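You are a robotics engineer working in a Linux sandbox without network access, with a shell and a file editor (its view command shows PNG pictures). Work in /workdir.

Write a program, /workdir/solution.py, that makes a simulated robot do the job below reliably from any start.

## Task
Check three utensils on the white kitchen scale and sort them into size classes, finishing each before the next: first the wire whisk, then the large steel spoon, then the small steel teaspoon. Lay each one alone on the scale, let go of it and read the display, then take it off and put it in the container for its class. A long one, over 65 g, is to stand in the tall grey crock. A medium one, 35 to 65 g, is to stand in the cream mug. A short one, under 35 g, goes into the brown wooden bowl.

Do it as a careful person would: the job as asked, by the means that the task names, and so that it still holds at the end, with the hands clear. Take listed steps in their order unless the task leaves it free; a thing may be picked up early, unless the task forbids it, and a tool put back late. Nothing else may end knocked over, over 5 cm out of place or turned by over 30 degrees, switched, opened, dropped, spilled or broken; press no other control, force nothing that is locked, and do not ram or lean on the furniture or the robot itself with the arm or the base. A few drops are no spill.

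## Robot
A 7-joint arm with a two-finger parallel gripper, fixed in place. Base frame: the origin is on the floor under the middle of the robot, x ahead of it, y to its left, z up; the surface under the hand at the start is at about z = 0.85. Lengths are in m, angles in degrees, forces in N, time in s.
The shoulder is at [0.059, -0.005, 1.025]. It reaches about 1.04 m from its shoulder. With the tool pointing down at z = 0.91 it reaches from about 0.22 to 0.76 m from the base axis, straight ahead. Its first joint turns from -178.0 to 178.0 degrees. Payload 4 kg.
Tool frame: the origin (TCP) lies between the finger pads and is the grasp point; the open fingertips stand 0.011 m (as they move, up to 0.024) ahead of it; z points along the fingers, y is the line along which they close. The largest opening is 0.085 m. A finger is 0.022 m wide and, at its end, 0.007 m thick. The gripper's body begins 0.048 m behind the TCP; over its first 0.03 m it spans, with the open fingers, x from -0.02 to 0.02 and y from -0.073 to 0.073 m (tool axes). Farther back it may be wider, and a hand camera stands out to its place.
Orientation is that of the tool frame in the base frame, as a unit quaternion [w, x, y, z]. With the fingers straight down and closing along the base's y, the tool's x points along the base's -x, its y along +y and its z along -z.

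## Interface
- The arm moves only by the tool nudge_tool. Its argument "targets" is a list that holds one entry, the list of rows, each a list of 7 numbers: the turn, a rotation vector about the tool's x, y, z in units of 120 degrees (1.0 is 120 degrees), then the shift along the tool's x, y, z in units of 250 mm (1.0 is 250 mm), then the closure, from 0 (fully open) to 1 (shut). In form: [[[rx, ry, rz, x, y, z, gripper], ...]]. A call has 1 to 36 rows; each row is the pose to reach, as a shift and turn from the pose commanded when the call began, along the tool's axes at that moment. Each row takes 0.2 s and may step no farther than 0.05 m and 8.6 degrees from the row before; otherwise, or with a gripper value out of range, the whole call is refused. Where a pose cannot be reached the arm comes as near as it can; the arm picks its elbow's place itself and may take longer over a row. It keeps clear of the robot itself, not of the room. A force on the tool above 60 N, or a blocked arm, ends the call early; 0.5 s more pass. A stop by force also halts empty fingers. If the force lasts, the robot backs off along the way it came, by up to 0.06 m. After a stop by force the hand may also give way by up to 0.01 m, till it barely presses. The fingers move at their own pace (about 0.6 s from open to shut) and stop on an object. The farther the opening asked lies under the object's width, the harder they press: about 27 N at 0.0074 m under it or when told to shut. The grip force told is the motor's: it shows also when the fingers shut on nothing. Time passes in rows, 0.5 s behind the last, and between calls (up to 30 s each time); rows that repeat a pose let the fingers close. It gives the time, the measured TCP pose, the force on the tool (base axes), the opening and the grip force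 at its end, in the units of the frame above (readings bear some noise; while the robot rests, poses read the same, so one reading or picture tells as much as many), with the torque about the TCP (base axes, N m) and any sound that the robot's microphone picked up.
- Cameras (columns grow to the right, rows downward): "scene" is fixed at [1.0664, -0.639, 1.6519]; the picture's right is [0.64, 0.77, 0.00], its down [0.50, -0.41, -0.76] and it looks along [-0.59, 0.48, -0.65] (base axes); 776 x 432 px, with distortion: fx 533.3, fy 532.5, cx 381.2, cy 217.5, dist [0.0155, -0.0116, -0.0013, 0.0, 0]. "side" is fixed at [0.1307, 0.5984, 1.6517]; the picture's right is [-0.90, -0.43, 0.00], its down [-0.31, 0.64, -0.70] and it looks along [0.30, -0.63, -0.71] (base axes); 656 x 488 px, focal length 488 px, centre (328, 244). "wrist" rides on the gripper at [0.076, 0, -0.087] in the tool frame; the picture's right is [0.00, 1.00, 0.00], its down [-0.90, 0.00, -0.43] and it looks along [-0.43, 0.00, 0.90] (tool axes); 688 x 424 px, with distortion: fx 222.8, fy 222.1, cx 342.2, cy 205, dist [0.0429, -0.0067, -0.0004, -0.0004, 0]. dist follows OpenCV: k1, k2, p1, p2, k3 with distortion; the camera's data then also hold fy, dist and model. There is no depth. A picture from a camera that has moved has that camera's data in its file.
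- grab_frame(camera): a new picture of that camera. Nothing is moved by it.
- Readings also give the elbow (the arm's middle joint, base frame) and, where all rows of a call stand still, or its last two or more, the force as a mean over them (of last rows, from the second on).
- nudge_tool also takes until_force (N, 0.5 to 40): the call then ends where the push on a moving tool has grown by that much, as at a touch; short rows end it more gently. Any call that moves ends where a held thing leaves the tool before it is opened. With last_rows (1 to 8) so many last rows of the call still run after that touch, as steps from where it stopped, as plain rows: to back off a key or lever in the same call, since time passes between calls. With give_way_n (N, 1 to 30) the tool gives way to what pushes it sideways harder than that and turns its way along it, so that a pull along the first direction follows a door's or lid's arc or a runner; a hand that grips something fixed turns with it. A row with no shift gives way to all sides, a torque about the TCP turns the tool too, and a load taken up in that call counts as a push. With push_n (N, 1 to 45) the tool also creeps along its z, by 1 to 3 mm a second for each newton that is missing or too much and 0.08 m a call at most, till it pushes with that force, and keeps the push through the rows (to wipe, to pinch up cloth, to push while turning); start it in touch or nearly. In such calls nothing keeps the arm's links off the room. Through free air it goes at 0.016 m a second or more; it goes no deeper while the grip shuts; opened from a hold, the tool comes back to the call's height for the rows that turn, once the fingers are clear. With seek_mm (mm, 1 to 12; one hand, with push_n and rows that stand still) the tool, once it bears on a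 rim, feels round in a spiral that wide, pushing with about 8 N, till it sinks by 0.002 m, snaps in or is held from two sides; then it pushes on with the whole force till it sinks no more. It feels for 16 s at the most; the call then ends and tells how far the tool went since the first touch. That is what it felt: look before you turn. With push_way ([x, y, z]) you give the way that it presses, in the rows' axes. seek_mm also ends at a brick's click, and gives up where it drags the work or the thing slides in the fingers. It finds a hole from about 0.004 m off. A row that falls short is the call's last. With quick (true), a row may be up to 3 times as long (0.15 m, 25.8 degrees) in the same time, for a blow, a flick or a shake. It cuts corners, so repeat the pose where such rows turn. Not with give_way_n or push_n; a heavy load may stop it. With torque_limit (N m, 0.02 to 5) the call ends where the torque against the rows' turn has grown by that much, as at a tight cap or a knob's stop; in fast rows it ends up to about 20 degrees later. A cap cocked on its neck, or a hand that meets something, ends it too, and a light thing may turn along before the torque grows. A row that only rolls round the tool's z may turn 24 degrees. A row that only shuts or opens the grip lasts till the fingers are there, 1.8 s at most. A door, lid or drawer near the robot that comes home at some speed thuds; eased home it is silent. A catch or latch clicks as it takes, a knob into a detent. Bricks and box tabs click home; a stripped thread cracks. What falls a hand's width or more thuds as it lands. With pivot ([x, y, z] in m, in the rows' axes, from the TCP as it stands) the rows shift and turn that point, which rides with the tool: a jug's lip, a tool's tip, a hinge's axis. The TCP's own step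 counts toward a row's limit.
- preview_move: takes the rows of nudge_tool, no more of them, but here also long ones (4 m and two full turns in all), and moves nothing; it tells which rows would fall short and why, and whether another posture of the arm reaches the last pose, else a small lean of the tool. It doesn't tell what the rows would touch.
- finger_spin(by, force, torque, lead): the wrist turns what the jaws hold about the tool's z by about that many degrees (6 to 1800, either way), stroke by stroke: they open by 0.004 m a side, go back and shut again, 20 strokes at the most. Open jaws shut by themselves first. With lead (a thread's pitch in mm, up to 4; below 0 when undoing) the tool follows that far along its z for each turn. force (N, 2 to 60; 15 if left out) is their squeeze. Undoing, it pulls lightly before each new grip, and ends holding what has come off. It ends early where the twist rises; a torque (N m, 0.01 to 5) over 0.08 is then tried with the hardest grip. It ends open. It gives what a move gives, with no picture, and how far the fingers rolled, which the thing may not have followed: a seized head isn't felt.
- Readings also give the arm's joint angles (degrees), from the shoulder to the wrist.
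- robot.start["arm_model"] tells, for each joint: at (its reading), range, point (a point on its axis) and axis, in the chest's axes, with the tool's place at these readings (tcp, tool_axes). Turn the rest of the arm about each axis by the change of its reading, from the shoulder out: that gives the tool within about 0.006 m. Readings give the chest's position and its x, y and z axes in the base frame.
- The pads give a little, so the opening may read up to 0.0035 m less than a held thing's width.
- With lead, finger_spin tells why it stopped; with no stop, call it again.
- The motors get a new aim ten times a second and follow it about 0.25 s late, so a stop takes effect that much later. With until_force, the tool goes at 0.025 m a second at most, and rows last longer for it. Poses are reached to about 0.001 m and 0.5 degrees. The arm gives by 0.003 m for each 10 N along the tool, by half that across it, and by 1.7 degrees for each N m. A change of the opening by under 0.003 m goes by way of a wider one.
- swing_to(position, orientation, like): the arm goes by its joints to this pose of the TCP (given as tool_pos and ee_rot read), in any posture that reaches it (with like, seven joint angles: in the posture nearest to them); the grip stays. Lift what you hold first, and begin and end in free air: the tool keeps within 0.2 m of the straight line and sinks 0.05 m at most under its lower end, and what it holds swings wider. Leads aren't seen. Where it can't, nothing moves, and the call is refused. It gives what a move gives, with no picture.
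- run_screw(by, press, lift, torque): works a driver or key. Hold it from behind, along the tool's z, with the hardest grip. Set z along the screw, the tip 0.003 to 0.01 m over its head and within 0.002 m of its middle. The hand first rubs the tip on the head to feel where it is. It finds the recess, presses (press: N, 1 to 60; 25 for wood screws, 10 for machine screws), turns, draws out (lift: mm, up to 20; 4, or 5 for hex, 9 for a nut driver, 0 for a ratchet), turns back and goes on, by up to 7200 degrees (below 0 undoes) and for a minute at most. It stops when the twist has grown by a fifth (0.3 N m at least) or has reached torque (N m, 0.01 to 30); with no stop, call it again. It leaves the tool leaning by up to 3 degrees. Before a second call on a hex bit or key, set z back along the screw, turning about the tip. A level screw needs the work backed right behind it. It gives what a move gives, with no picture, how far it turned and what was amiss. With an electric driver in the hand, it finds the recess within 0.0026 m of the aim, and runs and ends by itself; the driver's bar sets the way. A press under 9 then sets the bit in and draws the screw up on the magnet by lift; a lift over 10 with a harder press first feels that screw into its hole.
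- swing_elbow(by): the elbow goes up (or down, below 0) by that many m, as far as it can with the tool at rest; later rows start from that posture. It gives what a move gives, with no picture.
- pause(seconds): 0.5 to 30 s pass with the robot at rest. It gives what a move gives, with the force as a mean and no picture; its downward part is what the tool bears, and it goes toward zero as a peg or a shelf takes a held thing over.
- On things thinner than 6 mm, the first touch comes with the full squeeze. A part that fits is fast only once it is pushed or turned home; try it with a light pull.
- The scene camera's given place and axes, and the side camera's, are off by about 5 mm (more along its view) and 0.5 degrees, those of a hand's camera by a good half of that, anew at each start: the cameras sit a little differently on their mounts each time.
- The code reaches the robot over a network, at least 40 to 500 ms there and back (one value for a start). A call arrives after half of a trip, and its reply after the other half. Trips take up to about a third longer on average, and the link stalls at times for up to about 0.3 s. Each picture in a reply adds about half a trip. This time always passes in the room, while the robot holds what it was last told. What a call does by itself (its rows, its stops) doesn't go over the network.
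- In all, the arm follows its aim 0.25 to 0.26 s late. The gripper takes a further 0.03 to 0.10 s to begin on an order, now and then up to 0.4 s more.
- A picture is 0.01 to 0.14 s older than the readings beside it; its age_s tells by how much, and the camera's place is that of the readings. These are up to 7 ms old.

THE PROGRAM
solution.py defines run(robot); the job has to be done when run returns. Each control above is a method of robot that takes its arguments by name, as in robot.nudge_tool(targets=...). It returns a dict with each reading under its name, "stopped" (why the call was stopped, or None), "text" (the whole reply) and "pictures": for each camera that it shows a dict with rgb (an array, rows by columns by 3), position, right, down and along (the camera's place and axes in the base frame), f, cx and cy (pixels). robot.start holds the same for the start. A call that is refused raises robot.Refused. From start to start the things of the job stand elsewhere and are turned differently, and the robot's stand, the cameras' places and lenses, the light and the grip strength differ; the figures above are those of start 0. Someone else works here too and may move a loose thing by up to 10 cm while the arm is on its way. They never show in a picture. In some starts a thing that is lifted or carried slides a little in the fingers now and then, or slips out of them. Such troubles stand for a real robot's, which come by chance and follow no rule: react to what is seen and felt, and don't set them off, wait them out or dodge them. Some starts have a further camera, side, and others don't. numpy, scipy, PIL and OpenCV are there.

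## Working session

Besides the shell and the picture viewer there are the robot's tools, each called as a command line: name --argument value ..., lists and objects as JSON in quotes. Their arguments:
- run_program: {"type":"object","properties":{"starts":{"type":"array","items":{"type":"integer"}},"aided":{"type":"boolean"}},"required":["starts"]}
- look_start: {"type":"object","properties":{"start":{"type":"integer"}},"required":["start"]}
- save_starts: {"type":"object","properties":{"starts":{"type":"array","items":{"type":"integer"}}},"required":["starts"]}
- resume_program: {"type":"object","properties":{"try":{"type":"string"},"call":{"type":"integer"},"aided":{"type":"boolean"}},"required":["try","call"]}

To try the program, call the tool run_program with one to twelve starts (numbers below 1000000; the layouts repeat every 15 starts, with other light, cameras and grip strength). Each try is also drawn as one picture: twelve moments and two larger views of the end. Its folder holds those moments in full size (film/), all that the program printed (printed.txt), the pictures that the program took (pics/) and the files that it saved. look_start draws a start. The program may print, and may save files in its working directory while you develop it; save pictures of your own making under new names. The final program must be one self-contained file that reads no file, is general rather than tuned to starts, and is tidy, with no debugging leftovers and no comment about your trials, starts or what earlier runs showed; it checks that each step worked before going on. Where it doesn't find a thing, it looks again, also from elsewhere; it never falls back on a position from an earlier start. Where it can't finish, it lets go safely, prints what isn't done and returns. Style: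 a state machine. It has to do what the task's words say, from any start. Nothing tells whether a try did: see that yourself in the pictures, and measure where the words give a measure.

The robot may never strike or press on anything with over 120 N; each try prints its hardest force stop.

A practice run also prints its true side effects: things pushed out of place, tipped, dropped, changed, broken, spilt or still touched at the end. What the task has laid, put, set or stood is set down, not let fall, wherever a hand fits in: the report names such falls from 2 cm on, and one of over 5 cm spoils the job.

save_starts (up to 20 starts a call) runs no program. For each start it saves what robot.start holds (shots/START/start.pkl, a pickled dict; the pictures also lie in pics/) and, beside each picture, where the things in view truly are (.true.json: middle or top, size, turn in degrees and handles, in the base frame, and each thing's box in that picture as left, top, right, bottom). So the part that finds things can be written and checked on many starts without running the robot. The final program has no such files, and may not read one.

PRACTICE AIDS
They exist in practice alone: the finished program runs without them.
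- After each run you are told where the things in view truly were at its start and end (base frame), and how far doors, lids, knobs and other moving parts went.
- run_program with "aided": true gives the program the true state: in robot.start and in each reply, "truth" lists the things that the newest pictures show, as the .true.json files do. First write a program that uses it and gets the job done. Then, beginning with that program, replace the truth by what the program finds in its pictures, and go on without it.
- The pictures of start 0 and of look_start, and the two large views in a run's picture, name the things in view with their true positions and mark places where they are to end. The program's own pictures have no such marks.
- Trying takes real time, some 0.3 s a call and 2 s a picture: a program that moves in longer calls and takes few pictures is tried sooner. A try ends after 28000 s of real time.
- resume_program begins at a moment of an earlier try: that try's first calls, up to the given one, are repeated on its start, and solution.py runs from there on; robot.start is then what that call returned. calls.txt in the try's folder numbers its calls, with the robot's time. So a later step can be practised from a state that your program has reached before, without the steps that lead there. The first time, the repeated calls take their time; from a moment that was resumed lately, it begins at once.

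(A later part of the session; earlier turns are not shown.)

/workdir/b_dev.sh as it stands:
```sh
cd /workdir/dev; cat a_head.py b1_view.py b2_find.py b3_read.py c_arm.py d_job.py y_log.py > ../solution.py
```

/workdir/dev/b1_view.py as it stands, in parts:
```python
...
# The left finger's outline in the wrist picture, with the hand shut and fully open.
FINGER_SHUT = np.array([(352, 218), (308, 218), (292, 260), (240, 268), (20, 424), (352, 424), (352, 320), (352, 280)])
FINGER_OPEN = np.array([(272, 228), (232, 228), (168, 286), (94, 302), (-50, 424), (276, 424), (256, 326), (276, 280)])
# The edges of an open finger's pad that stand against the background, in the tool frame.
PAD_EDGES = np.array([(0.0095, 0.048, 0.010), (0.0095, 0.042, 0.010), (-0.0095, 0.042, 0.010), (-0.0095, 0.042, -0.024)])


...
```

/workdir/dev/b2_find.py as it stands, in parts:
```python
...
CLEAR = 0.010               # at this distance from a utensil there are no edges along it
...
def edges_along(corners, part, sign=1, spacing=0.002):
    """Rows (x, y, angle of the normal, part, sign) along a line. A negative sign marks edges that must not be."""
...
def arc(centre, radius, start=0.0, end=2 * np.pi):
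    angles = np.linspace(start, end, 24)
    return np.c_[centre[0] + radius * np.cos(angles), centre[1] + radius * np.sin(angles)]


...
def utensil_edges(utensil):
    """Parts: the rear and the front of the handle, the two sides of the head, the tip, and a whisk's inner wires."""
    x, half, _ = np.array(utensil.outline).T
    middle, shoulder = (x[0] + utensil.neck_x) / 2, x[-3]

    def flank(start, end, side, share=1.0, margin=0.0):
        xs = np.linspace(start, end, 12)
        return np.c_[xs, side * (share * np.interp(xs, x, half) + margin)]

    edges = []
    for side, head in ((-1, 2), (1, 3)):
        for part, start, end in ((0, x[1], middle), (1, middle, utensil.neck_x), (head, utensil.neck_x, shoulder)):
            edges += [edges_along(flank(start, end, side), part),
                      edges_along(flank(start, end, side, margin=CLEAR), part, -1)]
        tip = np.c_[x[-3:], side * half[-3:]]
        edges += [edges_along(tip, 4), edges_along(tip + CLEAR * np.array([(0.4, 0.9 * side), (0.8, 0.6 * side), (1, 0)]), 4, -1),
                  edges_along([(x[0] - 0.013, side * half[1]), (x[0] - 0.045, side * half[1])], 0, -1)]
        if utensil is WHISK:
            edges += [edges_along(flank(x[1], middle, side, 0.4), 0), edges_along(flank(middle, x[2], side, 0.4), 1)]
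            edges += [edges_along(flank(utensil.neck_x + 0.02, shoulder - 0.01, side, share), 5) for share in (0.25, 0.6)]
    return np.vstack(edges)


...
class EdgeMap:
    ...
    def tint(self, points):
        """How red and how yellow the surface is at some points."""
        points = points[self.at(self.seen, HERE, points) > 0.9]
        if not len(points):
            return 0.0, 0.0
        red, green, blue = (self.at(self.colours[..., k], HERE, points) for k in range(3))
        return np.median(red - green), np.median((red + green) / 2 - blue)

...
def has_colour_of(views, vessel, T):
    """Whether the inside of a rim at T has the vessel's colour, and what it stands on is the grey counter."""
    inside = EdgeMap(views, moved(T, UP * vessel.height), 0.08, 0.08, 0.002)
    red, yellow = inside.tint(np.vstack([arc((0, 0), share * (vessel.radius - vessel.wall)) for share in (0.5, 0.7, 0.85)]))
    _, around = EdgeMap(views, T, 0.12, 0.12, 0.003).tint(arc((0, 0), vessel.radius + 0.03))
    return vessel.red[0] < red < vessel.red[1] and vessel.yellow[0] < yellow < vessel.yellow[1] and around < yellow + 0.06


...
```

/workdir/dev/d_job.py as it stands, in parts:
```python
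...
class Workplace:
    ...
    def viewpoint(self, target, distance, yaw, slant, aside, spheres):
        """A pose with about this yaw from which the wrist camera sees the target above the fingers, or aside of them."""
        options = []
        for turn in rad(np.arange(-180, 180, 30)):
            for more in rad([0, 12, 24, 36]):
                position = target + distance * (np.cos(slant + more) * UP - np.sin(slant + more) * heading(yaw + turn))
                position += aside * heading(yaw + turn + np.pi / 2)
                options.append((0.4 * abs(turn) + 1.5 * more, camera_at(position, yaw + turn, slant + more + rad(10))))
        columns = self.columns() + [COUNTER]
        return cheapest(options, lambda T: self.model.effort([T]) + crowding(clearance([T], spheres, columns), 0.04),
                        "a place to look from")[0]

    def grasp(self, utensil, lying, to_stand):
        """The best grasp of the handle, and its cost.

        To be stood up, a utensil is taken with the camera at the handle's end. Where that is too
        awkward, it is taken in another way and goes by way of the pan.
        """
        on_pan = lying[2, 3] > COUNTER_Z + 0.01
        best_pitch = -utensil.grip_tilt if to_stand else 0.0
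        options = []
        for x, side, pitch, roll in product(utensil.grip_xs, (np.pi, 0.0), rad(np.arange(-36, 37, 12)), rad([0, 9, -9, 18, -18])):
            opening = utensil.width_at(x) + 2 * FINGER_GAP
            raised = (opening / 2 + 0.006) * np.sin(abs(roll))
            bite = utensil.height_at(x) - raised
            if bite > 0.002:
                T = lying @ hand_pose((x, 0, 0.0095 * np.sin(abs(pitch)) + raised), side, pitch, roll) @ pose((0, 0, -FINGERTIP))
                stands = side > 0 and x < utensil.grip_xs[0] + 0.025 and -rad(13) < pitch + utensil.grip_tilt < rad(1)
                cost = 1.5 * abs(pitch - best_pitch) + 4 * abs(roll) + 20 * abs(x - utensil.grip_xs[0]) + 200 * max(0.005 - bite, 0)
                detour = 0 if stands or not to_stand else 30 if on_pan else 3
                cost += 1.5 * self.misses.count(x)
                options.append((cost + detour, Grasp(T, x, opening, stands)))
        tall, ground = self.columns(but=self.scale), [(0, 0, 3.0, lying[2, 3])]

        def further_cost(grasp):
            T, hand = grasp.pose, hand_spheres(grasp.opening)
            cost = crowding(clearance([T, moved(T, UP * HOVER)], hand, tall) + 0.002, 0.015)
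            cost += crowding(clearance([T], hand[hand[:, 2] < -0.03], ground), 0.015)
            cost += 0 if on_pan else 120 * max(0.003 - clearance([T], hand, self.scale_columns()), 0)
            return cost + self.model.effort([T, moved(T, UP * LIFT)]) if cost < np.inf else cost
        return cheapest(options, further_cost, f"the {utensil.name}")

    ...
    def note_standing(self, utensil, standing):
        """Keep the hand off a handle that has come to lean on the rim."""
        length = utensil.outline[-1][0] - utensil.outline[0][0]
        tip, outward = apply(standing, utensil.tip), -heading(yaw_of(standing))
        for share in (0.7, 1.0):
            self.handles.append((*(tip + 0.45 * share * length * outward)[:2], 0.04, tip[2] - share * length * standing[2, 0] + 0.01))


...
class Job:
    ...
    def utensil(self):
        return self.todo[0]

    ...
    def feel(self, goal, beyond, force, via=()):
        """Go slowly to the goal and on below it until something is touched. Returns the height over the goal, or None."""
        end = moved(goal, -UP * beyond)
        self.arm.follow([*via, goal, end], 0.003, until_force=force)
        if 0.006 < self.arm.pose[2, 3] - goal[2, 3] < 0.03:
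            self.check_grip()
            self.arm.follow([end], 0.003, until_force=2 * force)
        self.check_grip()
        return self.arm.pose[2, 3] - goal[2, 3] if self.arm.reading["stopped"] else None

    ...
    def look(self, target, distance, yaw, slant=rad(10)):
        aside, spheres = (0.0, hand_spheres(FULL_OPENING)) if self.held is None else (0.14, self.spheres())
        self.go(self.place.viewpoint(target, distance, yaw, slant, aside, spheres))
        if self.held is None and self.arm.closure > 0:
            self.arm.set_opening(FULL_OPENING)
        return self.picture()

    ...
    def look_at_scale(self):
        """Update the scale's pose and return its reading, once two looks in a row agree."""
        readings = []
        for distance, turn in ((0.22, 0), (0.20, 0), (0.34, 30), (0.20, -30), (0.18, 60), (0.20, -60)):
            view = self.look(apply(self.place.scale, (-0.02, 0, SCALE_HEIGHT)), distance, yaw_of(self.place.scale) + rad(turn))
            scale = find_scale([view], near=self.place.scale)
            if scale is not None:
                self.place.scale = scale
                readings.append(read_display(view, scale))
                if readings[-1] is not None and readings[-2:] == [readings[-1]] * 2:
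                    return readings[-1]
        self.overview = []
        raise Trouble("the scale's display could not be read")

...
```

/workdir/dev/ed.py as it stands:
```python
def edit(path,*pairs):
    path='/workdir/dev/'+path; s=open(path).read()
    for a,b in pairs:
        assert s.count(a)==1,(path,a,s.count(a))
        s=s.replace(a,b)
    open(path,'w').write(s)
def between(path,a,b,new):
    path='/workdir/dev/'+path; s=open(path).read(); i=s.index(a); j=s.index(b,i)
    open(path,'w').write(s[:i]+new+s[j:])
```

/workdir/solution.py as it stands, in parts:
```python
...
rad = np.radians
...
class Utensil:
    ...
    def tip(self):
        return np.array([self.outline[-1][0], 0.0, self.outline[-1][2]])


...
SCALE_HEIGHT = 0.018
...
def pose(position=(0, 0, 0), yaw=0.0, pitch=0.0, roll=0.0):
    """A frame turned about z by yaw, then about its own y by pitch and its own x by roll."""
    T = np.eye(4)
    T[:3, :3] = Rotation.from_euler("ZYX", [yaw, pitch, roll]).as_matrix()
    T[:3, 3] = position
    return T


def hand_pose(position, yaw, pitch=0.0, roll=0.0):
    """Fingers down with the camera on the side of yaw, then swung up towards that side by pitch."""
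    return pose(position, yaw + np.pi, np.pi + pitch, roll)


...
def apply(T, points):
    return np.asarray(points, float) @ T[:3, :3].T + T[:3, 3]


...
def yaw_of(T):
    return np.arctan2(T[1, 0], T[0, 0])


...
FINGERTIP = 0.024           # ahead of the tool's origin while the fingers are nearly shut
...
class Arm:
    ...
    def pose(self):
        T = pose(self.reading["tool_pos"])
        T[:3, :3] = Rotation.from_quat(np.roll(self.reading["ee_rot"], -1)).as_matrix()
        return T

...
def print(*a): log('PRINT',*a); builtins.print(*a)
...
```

```bash
cd /workdir && python3 tmp/su.py 018 150; for s in 58 60 61 62 66 67; do echo == $s; grep -n "MOVED\|still_lying False\|PRINT" runs/018_start$s/log.txt | cut -c1-170; done
```

```text
018_start56
    ['END 436.6']
    [20] weigh whisk err [-9.  -0.6 -0.7  0. ] 0.69
    [37] tablespoon: the handle is not in the fingers <- mv pick/rise 298.1 [ 0.5055 -0.1373  0.9519] [0.5, 0.0, -0.5] 0.0002 20.7 [-17  26   1  91   0  63 -26]
018_start57 ['END 400.1']
018_start58
    ['END 449.6']
    [43] teaspoon: it is not seen between the fingers <- > still_lying False [0.205 0.489 0.85 ] -26 ERR -61.2 -5.4 -0.8 tilt 0
018_start59 ['END 367.5']
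018_start60
    ['END 525.9']
    [17] whisk: it is not seen between the fingers <- > still_lying False [ 0.337 -0.494  0.85 ] -9 ERR -50.0 60.1 11.4 tilt 36
    [18] locate whisk err [ 13.4   3.5 177.7  36. ] 0.49
    [21] whisk: it is not seen between the fingers <- > still_lying False [ 0.361 -0.567  0.85 ] -21 ERR -1.9 0.6 -0.8 tilt 36
    [56] teaspoon: the handle is not in the fingers <- mv SW stow 2.3s 26 deg [0.603 0.176 1.017] 0.0 [17 18 -1 99  1 32  3] off 3 30.5 the held thing left the tool; the commanded pose is now the measured 
    [57] teaspoon: it is not seen in the bowl <- > has_gained False 0
    [58] locate teaspoon None 0.39
018_start61
    ['END 453.2']
    [23] locate whisk err [-0.8  6.3 -3.5  0. ] 0.55
    [24] whisk: it is not seen between the fingers <- > still_lying False [0.44  0.209 0.868] 177 ERR -0.8 6.3 -3.5 tilt 0
018_start62
    ['END 418.5']
    [16] locate whisk err [-0.7 -4.6  2.2  0. ] 0.79
    [25] scene > find_vessel crock None (in view)
    [43] teaspoon: it is not seen between the fingers <- > still_lying False [0.306 0.251 0.85 ] -37 ERR 46.4 28.3 2.8 tilt 18
018_start63
    ['END 479.2']
    [22] scene > find_vessel crock None (in view)
    [25] scene > find_vessel crock None (in view)
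    [35] scene > find_vessel mug None (in view)
    [38] scene > find_vessel mug None (in view)
    [38] tablespoon stow not felt
    [40] scene > find_vessel mug None (in view)
018_start64
    ['END 374.6']
    [22] scene ['find_vessel', 'crock'] err [-12.4  17.2   0.    0. ]
    [25] scene ['find_vessel', 'crock'] err [-11.6  17.2   0.    0. ]
    [48] scene ['find_vessel', 'bowl'] err [-10.7  20.4   0.    0. ]
    [51] scene ['find_vessel', 'bowl'] err [-10.7  21.1   0.    0. ]
018_start65
    ['END 396.9']
    [16] locate whisk err [-14.7   2.9  -1.3   0. ] 0.58
018_start66
    ['END 402.8']
    [20] weigh whisk err [-8.1  1.9 -0.3  0. ] 0.62
    [50] teaspoon: it is not seen between the fingers <- > still_lying False [0.469 0.172 0.868] -44 ERR 50.3 29.1 3.6 tilt 5
018_start67
    ['END 448.6']
    [17] whisk: it is not seen between the fingers <- > still_lying False [ 0.318 -0.456  0.85 ] -53 ERR -5.3 2.9 -0.5 tilt 0
    [31] locate tablespoon err [-12.8  -2.6   1.3   0. ] 0.59
dz lay tablespoon 7.10 7.40 8.00 | dz lay teaspoon 7.10 7.90 9.60 | dz lay whisk 6.90 7.20 7.60 | dz pick tablespoon 21.20 21.40 21.60 | dz pick teaspoon 21.60 21.90 22.40 | dz pick whisk 20.50 20.80 21.10 | dz stow tablespoon 14.20 21.30 23.00 | dz stow teaspoon 21.80 23.40 30.90 | dz stow whisk 6.40 28.90 40.10 | gain tablespoon 218.00 280.00 429.00 | gain teaspoon 0.00 766.00 1347.00 | gain whisk 1250.00 1397.50 1648.00 | ocr -1.00 -1.00 -1.00 | tablespoon 0.43 0.70 0.83 | teaspoon 0.59 0.78 0.88 | whisk 0.49 0.67 0.79
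== 58
75:   MOVED whisk [ 0.651 -0.138  0.873] [0.506 0.157 0.891] 180.0 0
85:PRINT whisk: 75 g, for the crock
110:   MOVED whisk [0.506 0.157 0.891] [0.632 0.419 1.167] -146.0 70
118:   MOVED whisk [0.632 0.419 1.167] [0.609 0.398 0.97 ] -148.0 64
121:PRINT whisk: in the crock
154:   MOVED tablespoon [0.287 0.294 0.859] [0.505 0.155 0.877] -90.0 0
164:PRINT tablespoon: 46 g, for the mug
189:   MOVED tablespoon [0.505 0.155 0.877] [0.765 0.242 1.078] -162.0 69
197:   MOVED tablespoon [0.765 0.242 1.078] [0.756 0.236 0.934] -162.0 53
200:PRINT tablespoon: in the mug
221:   MOVED teaspoon [0.204 0.49  0.857] [0.263 0.468 0.857] -25.0 0
222:    > still_lying False [0.205 0.489 0.85 ] -26 ERR -61.2 -5.4 -0.8 tilt 0
223:PRINT teaspoon: it is not seen between the fingers
255:   MOVED teaspoon [0.263 0.468 0.857] [0.506 0.159 0.875] -90.0 0
265:PRINT teaspoon: 24 g, for the bowl
291:   MOVED teaspoon [0.506 0.159 0.875] [0.483 0.712 0.991] -121.0 34
299:   MOVED teaspoon [0.483 0.712 0.991] [0.47  0.692 0.896] -124.0 33
302:PRINT teaspoon: in the bowl
== 60
64:   MOVED whisk [ 0.34  -0.492  0.873] [ 0.363 -0.568  0.872] -20.0 36
65:    > still_lying False [ 0.337 -0.494  0.85 ] -9 ERR -50.0 60.1 11.4 tilt 36
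66:PRINT whisk: it is not seen between the fingers
84:    > still_lying False [ 0.361 -0.567  0.85 ] -21 ERR -1.9 0.6 -0.8 tilt 36
85:PRINT whisk: it is not seen between the fingers
111:   MOVED whisk [ 0.363 -0.568  0.872] [ 0.473 -0.149  0.89 ] 47.0 36
121:PRINT whisk: 75 g, for the crock
147:   MOVED whisk [ 0.473 -0.149  0.89 ] [0.845 0.201 1.164] -161.0 74
155:   MOVED whisk [0.845 0.201 1.164] [0.816 0.2   0.969] -155.0 79
158:PRINT whisk: in the crock
192:   MOVED tablespoon [0.311 0.059 0.859] [ 0.472 -0.145  0.877] -136.0 0
202:PRINT tablespoon: 46 g, for the mug
227:   MOVED tablespoon [ 0.472 -0.145  0.877] [ 0.826 -0.198  1.074] 163.0 69
235:   MOVED tablespoon [ 0.826 -0.198  1.074] [ 0.816 -0.197  0.934] 164.0 53
238:PRINT tablespoon: in the mug
273:   MOVED teaspoon [0.349 0.244 0.857] [ 0.468 -0.15   0.875] -136.0 5
283:PRINT teaspoon: 24 g, for the bowl
306:PRINT teaspoon: the handle is not in the fingers
312:   MOVED teaspoon [ 0.468 -0.15   0.875] [0.488 0.034 0.857] -151.0 0
315:PRINT teaspoon: it is not seen in the bowl
342:   MOVED teaspoon [0.488 0.034 0.857] [0.608 0.196 0.988] -161.0 37
350:   MOVED teaspoon [0.608 0.196 0.988] [0.583 0.187 0.896] -162.0 33
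353:PRINT teaspoon: in the bowl
== 61
75:   MOVED whisk [ 0.583 -0.024  0.873] [0.439 0.215 0.891] -180.0 0
85:PRINT whisk: 75 g, for the crock
101:    > still_lying False [0.44  0.209 0.868] 177 ERR -0.8 6.3 -3.5 tilt 0
102:PRINT whisk: it is not seen between the fingers
124:   MOVED whisk [0.439 0.215 0.891] [0.468 0.693 1.164] -122.0 72
133:   MOVED whisk [0.468 0.693 1.164] [0.454 0.663 0.97 ] -124.0 64
136:PRINT whisk: in the crock
170:   MOVED tablespoon [0.235 0.306 0.859] [0.446 0.208 0.877] 90.0 0
180:PRINT tablespoon: 46 g, for the mug
205:   MOVED tablespoon [0.446 0.208 0.877] [0.737 0.338 1.075] -153.0 69
213:   MOVED tablespoon [0.737 0.338 1.075] [0.728 0.335 0.934] -153.0 53
216:PRINT tablespoon: in the mug
250:   MOVED teaspoon [0.133 0.424 0.857] [0.444 0.215 0.875] 89.0 0
260:PRINT teaspoon: 24 g, for the bowl
285:   MOVED teaspoon [0.444 0.215 0.875] [0.245 0.624 0.988] -94.0 38
293:   MOVED teaspoon [0.245 0.624 0.988] [0.245 0.602 0.896] -93.0 34
296:PRINT teaspoon: in the bowl
== 62
75:   MOVED whisk [0.706 0.014 0.873] [0.481 0.181 0.891] 180.0 0
85:PRINT whisk: 75 g, for the crock
112:   MOVED whisk [0.481 0.181 0.891] [0.506 0.673 1.166] -124.0 70
120:   MOVED whisk [0.506 0.673 1.166] [0.494 0.657 0.976] -125.0 70
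123:PRINT whisk: in the crock
158:   MOVED tablespoon [0.247 0.119 0.859] [0.484 0.18  0.877] 179.0 0
168:PRINT tablespoon: 46 g, for the mug
193:   MOVED tablespoon [0.484 0.18  0.877] [0.723 0.321 1.076] -155.0 69
201:   MOVED tablespoon [0.723 0.321 1.076] [0.716 0.315 0.934] -156.0 53
204:PRINT tablespoon: in the mug
224:   MOVED teaspoon [0.305 0.251 0.857] [0.252 0.259 0.857] -40.0 18
225:    > still_lying False [0.306 0.251 0.85 ] -37 ERR 46.4 28.3 2.8 tilt 18
226:PRINT teaspoon: it is not seen between the fingers
257:   MOVED teaspoon [0.252 0.259 0.857] [0.491 0.183 0.875] -68.0 18
267:PRINT teaspoon: 24 g, for the bowl
293:   MOVED teaspoon [0.491 0.183 0.875] [0.25  0.567 0.992] -97.0 96
301:   MOVED teaspoon [0.25  0.567 0.992] [0.249 0.541 0.894] -97.0 32
304:PRINT teaspoon: in the bowl
== 66
75:   MOVED whisk [ 0.416 -0.115  0.873] [0.47  0.172 0.891] -136.0 0
85:PRINT whisk: 75 g, for the crock
110:   MOVED whisk [0.47  0.172 0.891] [0.767 0.274 1.161] -160.0 69
118:   MOVED whisk [0.767 0.274 1.161] [0.741 0.264 0.97 ] -160.0 63
121:PRINT whisk: in the crock
154:   MOVED tablespoon [0.397 0.373 0.859] [0.466 0.176 0.877] -45.0 0
164:PRINT tablespoon: 46 g, for the mug
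189:   MOVED tablespoon [0.466 0.176 0.877] [0.767 0.064 1.077] -176.0 69
197:   MOVED tablespoon [0.767 0.064 1.077] [0.757 0.062 0.934] -177.0 53
200:PRINT tablespoon: in the mug
235:   MOVED teaspoon [0.39  0.669 0.857] [0.469 0.173 0.875] -45.0 0
245:PRINT teaspoon: 24 g, for the bowl
261:   MOVED teaspoon [0.469 0.173 0.875] [0.414 0.19  0.875] -48.0 5
262:    > still_lying False [0.469 0.172 0.868] -44 ERR 50.3 29.1 3.6 tilt 5
263:PRINT teaspoon: it is not seen between the fingers
290:   MOVED teaspoon [0.414 0.19  0.875] [0.638 0.589 0.99 ] -135.0 35
298:   MOVED teaspoon [0.638 0.589 0.99 ] [0.62  0.568 0.895] -135.0 33
301:PRINT teaspoon: in the bowl
== 67
64:    > still_lying False [ 0.318 -0.456  0.85 ] -53 ERR -5.3 2.9 -0.5 tilt 0
65:PRINT whisk: it is not seen between the fingers
77:    > still_lying False [ 0.317 -0.455  0.85 ] -52 ERR -7.3 2.8 -0.4 tilt 0
91:   MOVED whisk [ 0.319 -0.462  0.873] [ 0.421 -0.082  0.891] 44.0 0
102:PRINT whisk: 75 g, for the crock
128:   MOVED whisk [ 0.421 -0.082  0.891] [0.828 0.24  1.165] -165.0 71
136:   MOVED whisk [0.828 0.24  1.165] [0.798 0.233 0.97 ] -162.0 64
139:PRINT whisk: in the crock
174:   MOVED tablespoon [0.289 0.156 0.859] [ 0.408 -0.097  0.877] -135.0 0
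185:PRINT tablespoon: 46 g, for the mug
210:   MOVED tablespoon [ 0.408 -0.097  0.877] [ 0.669 -0.156  1.076] 165.0 69
218:   MOVED tablespoon [ 0.669 -0.156  1.076] [ 0.66  -0.154  0.934] 165.0 53
221:PRINT tablespoon: in the mug
256:   MOVED teaspoon [0.369 0.311 0.857] [ 0.421 -0.09   0.875] 135.0 0
267:PRINT teaspoon: 24 g, for the bowl
292:   MOVED teaspoon [ 0.421 -0.09   0.875] [0.614 0.158 0.99 ] -164.0 42
300:   MOVED teaspoon [0.614 0.158 0.99 ] [0.593 0.152 0.899] -165.0 37
303:PRINT teaspoon: in the bowl
```

View /workdir/runs/018_start62/film.png

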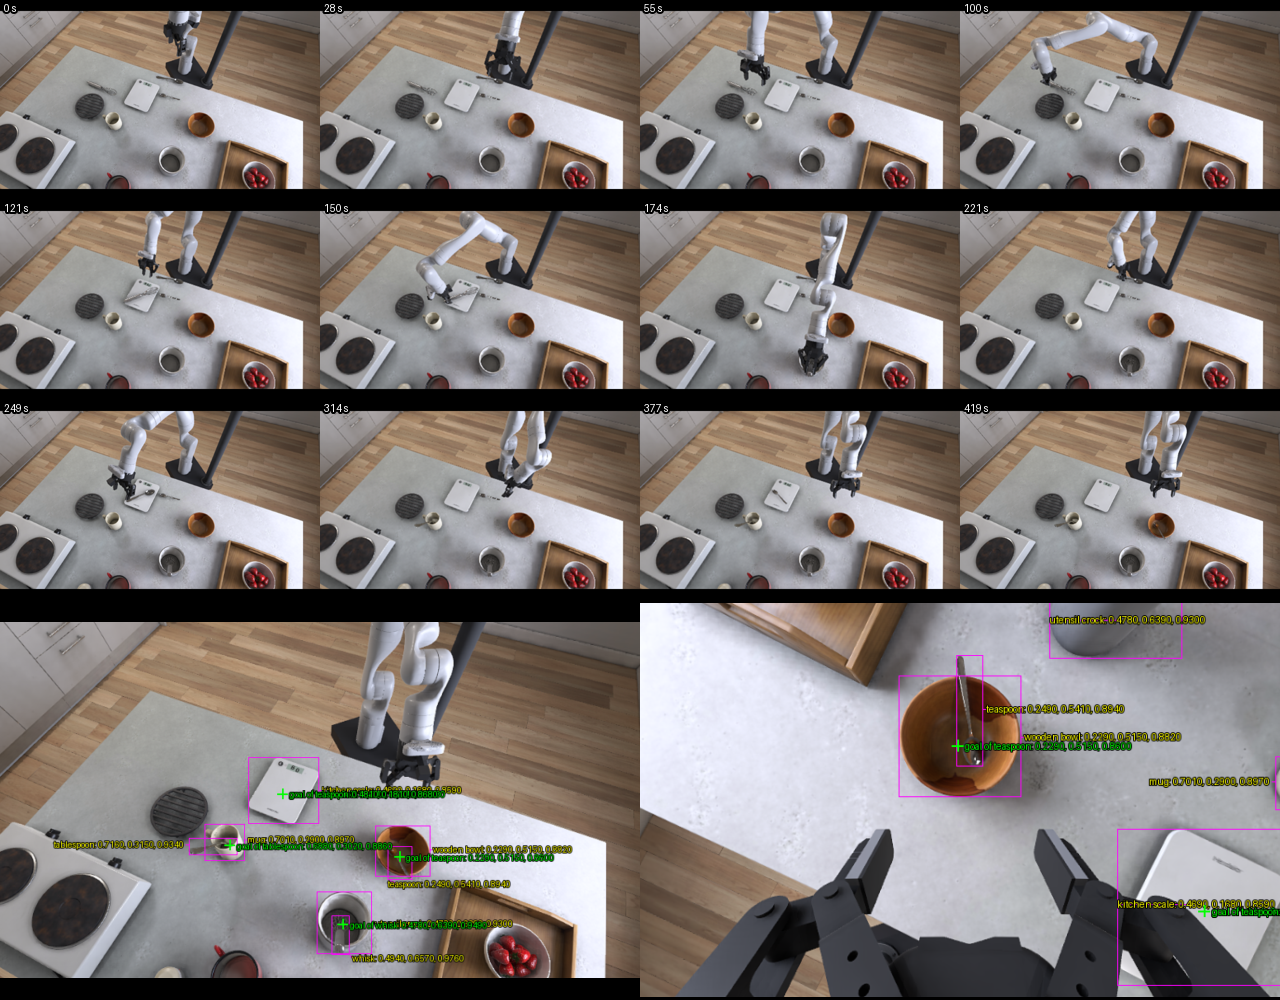

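```bash
cd /workdir && sed -n 104,124p runs/018_start62/log.txt | cut -c1-220; echo; grep -n "stow" runs/018_start63/log.txt | cut -c1-220 | sed -n 8,24p
```

```text
  mv pick/feel 148.9 [0.5632 0.1813 0.8923] [-0.6, 0.0, 1.3] 0.0382 0.1 [ 17  46  -1  66  -3  79 -17] dz 0.0208 stopped in row 10: the force on the tool
  mv pick/rise 149.8 [0.5621 0.1821 0.8933] [0.2, 0.4, -0.3] 0.0382 0.0 [ 17  46  -1  66  -3  79 -17] 
  mv pick/rise 152.2 [0.562  0.1817 0.9534] [1.5, 0.0, -1.3] 0.0203 22.9 [ 17  43  -1  60  -3  88 -18] 
== stow whisk cpu 33.2
  mv stow 153.8 [0.5642 0.1815 1.0743] [0.7, 0.1, -1.1] 0.0203 23.2 [ 18  43   0  39  -4 109 -19] 
  mv SW stow 2.9s 40 deg [0.466 0.371 1.159] 0.0203 [ 40  16  -3  72   1  69 -15] off 3 0.8 
  mv SW stow 2.3s 30 deg [0.518 0.695 1.243] 0.0203 [56 38 -2 42  3 42 -1] off 3 0.3 
  pic 25 stow/vessel_from_afar scene
   MOVED whisk [0.481 0.181 0.891] [0.506 0.673 1.166] -124.0 70
    > find_vessel crock None (in view)
  mv stow/feel 174.2 [0.507  0.6783 1.0529] [0.7, -0.6, -0.4] 0.0203 23.0 [56 39 -1 76  2  8 -2] dz 0.0064 stopped in row 31: the force on the tool
  mv stow 176.8 [0.4788 0.636  1.0844] [0.7, -0.1, 0.4] 0.0382 0.1 [56 31 -1 85  2  6 -2] 
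  mv stow/rise 178.6 [0.4785 0.6374 1.1649] [0.6, 0.0, 0.7] 0.0382 0.0 [55 27 -2 75  2 19 -2] 
== confirm whisk cpu 33.6
  mv SW confirm/look_at_vessel/look_for_vessel 3.5s 54 deg [0.424 0.552 1.157] 0.0382 [57 31  0 50  0 73  0] off 0 0.7 
  pic 26 confirm/look_at_vessel/look_for_vessel wrist
   MOVED whisk [0.506 0.673 1.166] [0.494 0.657 0.976] -125.0 70
    > find_vessel crock [0.481 0.639 0.85 ] 0 ERR 3.2 0.4 0.0 tilt 0
    > has_gained True 1417
PRINT whisk: in the crock
== choose tablespoon cpu 33.8

117:  mv stow/rise 197.9 [0.6636 0.2238 1.1642] [0.4, -0.6, -0.5] 0.0382 0.0 [17 12 -3 98  0 12  1] 
188:== stow tablespoon cpu 45.1
189:  mv stow 291.1 [0.3133 0.1736 0.9937] [0.2, -0.3, -0.1] 0.0129 42.0 [ 31   4  -3 113   0  63  99] 
190:  mv SW stow 6.7s 117 deg [0.342 0.09  1.056] 0.0129 [ 49   5  -1 110  32  82 -18] off 1 0.2 
191:  mv SW stow 6.2s 105 deg [0.561 0.066 1.119] 0.0129 [  46   23    5  103   71   77 -123] off 1 0.7 
192:  pic 38 stow/vessel_from_afar scene
195:  mv stow/feel 315.2 [0.5503 0.0773 0.987 ] [-0.2, -0.4, -0.8] 0.0129 41.8 [  48   37    5  111   74   72 -145] 
196:  mv stow 318.7 [0.5633 0.0677 1.1175] [0.2, 0.4, -0.1] 0.0129 42.0 [  46   23    5  102   71   76 -123] 
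197:  mv SW stow/look_at_vessel/look_for_vessel 3.3s 46 deg [0.484 0.14  1.105] 0.0129 [ 45  11   1  96  41  73 -77] off 2 0.5 
198:  mv SW stow/look_at_vessel/look_for_vessel 3.0s 41 deg [0.405 0.213 1.094] 0.0129 [ 42  -3   0 107  16  55 -36] off 1 0.9 
199:  pic 39 stow/look_at_vessel/look_for_vessel wrist
202:  mv SW stow 3.7s 40 deg [0.483 0.139 1.106] 0.0129 [ 44  11  -1  96  42  73 -77] off 3 0.9 
203:  mv SW stow 3.2s 46 deg [0.56  0.065 1.119] 0.0129 [  47   23    6  103   71   77 -123] off 2 0.7 
204:  pic 40 stow/vessel_from_afar scene
207:  mv stow/feel 343.7 [0.5516 0.0744 0.9829] [0.0, 0.5, -0.1] 0.0129 41.7 [  47   37    4  111   75   71 -146] dz 0.0142 stopped in row 13: the force on the tool
208:  mv stow 346.7 [0.5163 0.1162 1.0048] [-1.3, -1.0, 0.9] 0.031 0.1 [  53   35    2  109   69   78 -143] 
209:  mv stow/rise 348.6 [0.515  0.1169 1.085 ] [0.2, 0.0, 0.1] 0.031 0.0 [  53   26    2  104   67   83 -131] 
```

```bash
cd /workdir && python3 - <<'E'
import sys
sys.path.insert(0,'dev')
from ed import *
edit('b1_view.py',
("""FINGER_SHUT = np.array([(352, 218), (308, 218), (292, 260), (240, 268), (20, 424), (352, 424), (352, 320), (352, 280)])
FINGER_OPEN = np.array([(272, 228), (232, 228), (168, 286), (94, 302), (-50, 424), (276, 424), (256, 326), (276, 280)])""",
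"""FINGER_SHUT = np.array([(352, 218), (308, 218), (292, 260), (240, 268), (20, 424), (352, 424), (352, 320), (352, 280)])
FINGER_OPEN = np.array([(272, 228), (232, 228), (168, 286), (94, 302), (-50, 424), (276, 424), (256, 326), (276, 280)])"""),
("PAD_EDGES = np.array([(0.0095, 0.048, 0.010), (0.0095, 0.042, 0.010), (-0.0095, 0.042, 0.010), (-0.0095, 0.042, -0.024)])",
 "PAD_EDGES = np.array([(0.0095, 0.048, 0.010), (0.0095, 0.042, 0.010),\n                      (-0.0095, 0.042, 0.010), (-0.0095, 0.042, -0.024)])"))
edit('b2_find.py',
("""        edges += [edges_along(tip, 4), edges_along(tip + CLEAR * np.array([(0.4, 0.9 * side), (0.8, 0.6 * side), (1, 0)]), 4, -1),
""","""        beyond_tip = tip + CLEAR * np.array([(0.4, 0.9 * side), (0.8, 0.6 * side), (1, 0)])
        edges += [edges_along(tip, 4), edges_along(beyond_tip, 4, -1),
"""),
("""            edges += [edges_along(flank(utensil.neck_x + 0.02, shoulder - 0.01, side, share), 5) for share in (0.25, 0.6)]
""","""            edges += [edges_along(flank(utensil.neck_x + 0.02, shoulder - 0.01, side, share), 5)
                      for share in (0.25, 0.6)]
"""),
("""    red, yellow = inside.tint(np.vstack([arc((0, 0), share * (vessel.radius - vessel.wall)) for share in (0.5, 0.7, 0.85)]))
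""","""    rings = [arc((0, 0), share * (vessel.radius - vessel.wall)) for share in (0.5, 0.7, 0.85)]
    red, yellow = inside.tint(np.vstack(rings))
"""),
("""    return vessel.red[0] < red < vessel.red[1] and vessel.yellow[0] < yellow < vessel.yellow[1] and around < yellow + 0.06
""","""    return (vessel.red[0] < red < vessel.red[1] and vessel.yellow[0] < yellow < vessel.yellow[1]
            and around < yellow + 0.06)
"""))
edit('d_job.py',
('"""A pose with about this yaw from which the wrist camera sees the target above the fingers, or aside of them."""',
 '"""A pose with about this yaw from which the wrist camera sees the target above or aside of the fingers."""'),
("""        for x, side, pitch, roll in product(utensil.grip_xs, (np.pi, 0.0), rad(np.arange(-36, 37, 12)), rad([0, 9, -9, 18, -18])):
""","""        pitches, rolls = rad(np.arange(-36, 37, 12)), rad([0, 9, -9, 18, -18])
        for x, side, pitch, roll in product(utensil.grip_xs, (np.pi, 0.0), pitches, rolls):
"""),
("""                T = lying @ hand_pose((x, 0, 0.0095 * np.sin(abs(pitch)) + raised), side, pitch, roll) @ pose((0, 0, -FINGERTIP))
""","""                fingertips = hand_pose((x, 0, 0.0095 * np.sin(abs(pitch)) + raised), side, pitch, roll)
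                T = lying @ fingertips @ pose((0, 0, -FINGERTIP))
"""),
("""                cost = 1.5 * abs(pitch - best_pitch) + 4 * abs(roll) + 20 * abs(x - utensil.grip_xs[0]) + 200 * max(0.005 - bite, 0)
                detour = 0 if stands or not to_stand else 30 if on_pan else 3
                cost += 1.5 * self.misses.count(x)
""","""                cost = 1.5 * abs(pitch - best_pitch) + 4 * abs(roll) + 20 * abs(x - utensil.grip_xs[0])
                cost += 200 * max(0.005 - bite, 0) + 1.5 * self.misses.count(x)
                detour = 0 if stands or not to_stand else 30 if on_pan else 3
"""),
("""        for share in (0.7, 1.0):
            self.handles.append((*(tip + 0.45 * share * length * outward)[:2], 0.04, tip[2] - share * length * standing[2, 0] + 0.01))
""","""        for along in (0.7 * length, length):
            x, y, _ = tip + 0.45 * along * outward
            self.handles.append((x, y, 0.04, tip[2] - along * standing[2, 0] + 0.01))
"""),
('"""Go slowly to the goal and on below it until something is touched. Returns the height over the goal, or None."""',
 '"""Go slowly to the goal and on below it until a touch. Returns its height over the goal, or None."""'),
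("""            view = self.look(apply(self.place.scale, (-0.02, 0, SCALE_HEIGHT)), distance, yaw_of(self.place.scale) + rad(turn))
""","""            target = apply(self.place.scale, (-0.02, 0, SCALE_HEIGHT))
            view = self.look(target, distance, yaw_of(self.place.scale) + rad(turn))
"""))
E
cat > b_final.sh <<'E'
cd /workdir/dev; python3 - <<'P'
parts=[open(n+'.py').read().strip('\n') for n in 'a_head b1_view b2_find b3_read c_arm d_job'.split()]
open('../solution.py','w').write('\n\n\n'.join(parts)+'\n')
P
E
sh b_final.sh; awk 'length>120{print FNR": "length}' solution.py; wc -l solution.py
python3 - <<'E'
import ast,re,collections
src=open('/workdir/solution.py').read(); t=ast.parse(src)
names=collections.Counter(re.findall(r'[A-Za-z_]\w*',src))
defs=set()
for n in ast.walk(t):
    if isinstance(n,(ast.FunctionDef,ast.ClassDef)): defs.add(n.name)
    elif isinstance(n,ast.Name) and isinstance(n.ctx,ast.Store): defs.add(n.id)
    elif isinstance(n,ast.Attribute) and isinstance(n.ctx,ast.Store): defs.add(n.attr)
    elif isinstance(n,ast.alias): defs.add(n.asname or n.name)
    elif isinstance(n,ast.arg): defs.add(n.arg)
print([d for d in defs if names[d]<2])
print(re.findall(r'open\(|truth|pickle|imwrite|log\(',src))
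E
```

```text
1397 solution.py
[]
['log(', 'log(', 'log(', 'log(', 'log(']
```

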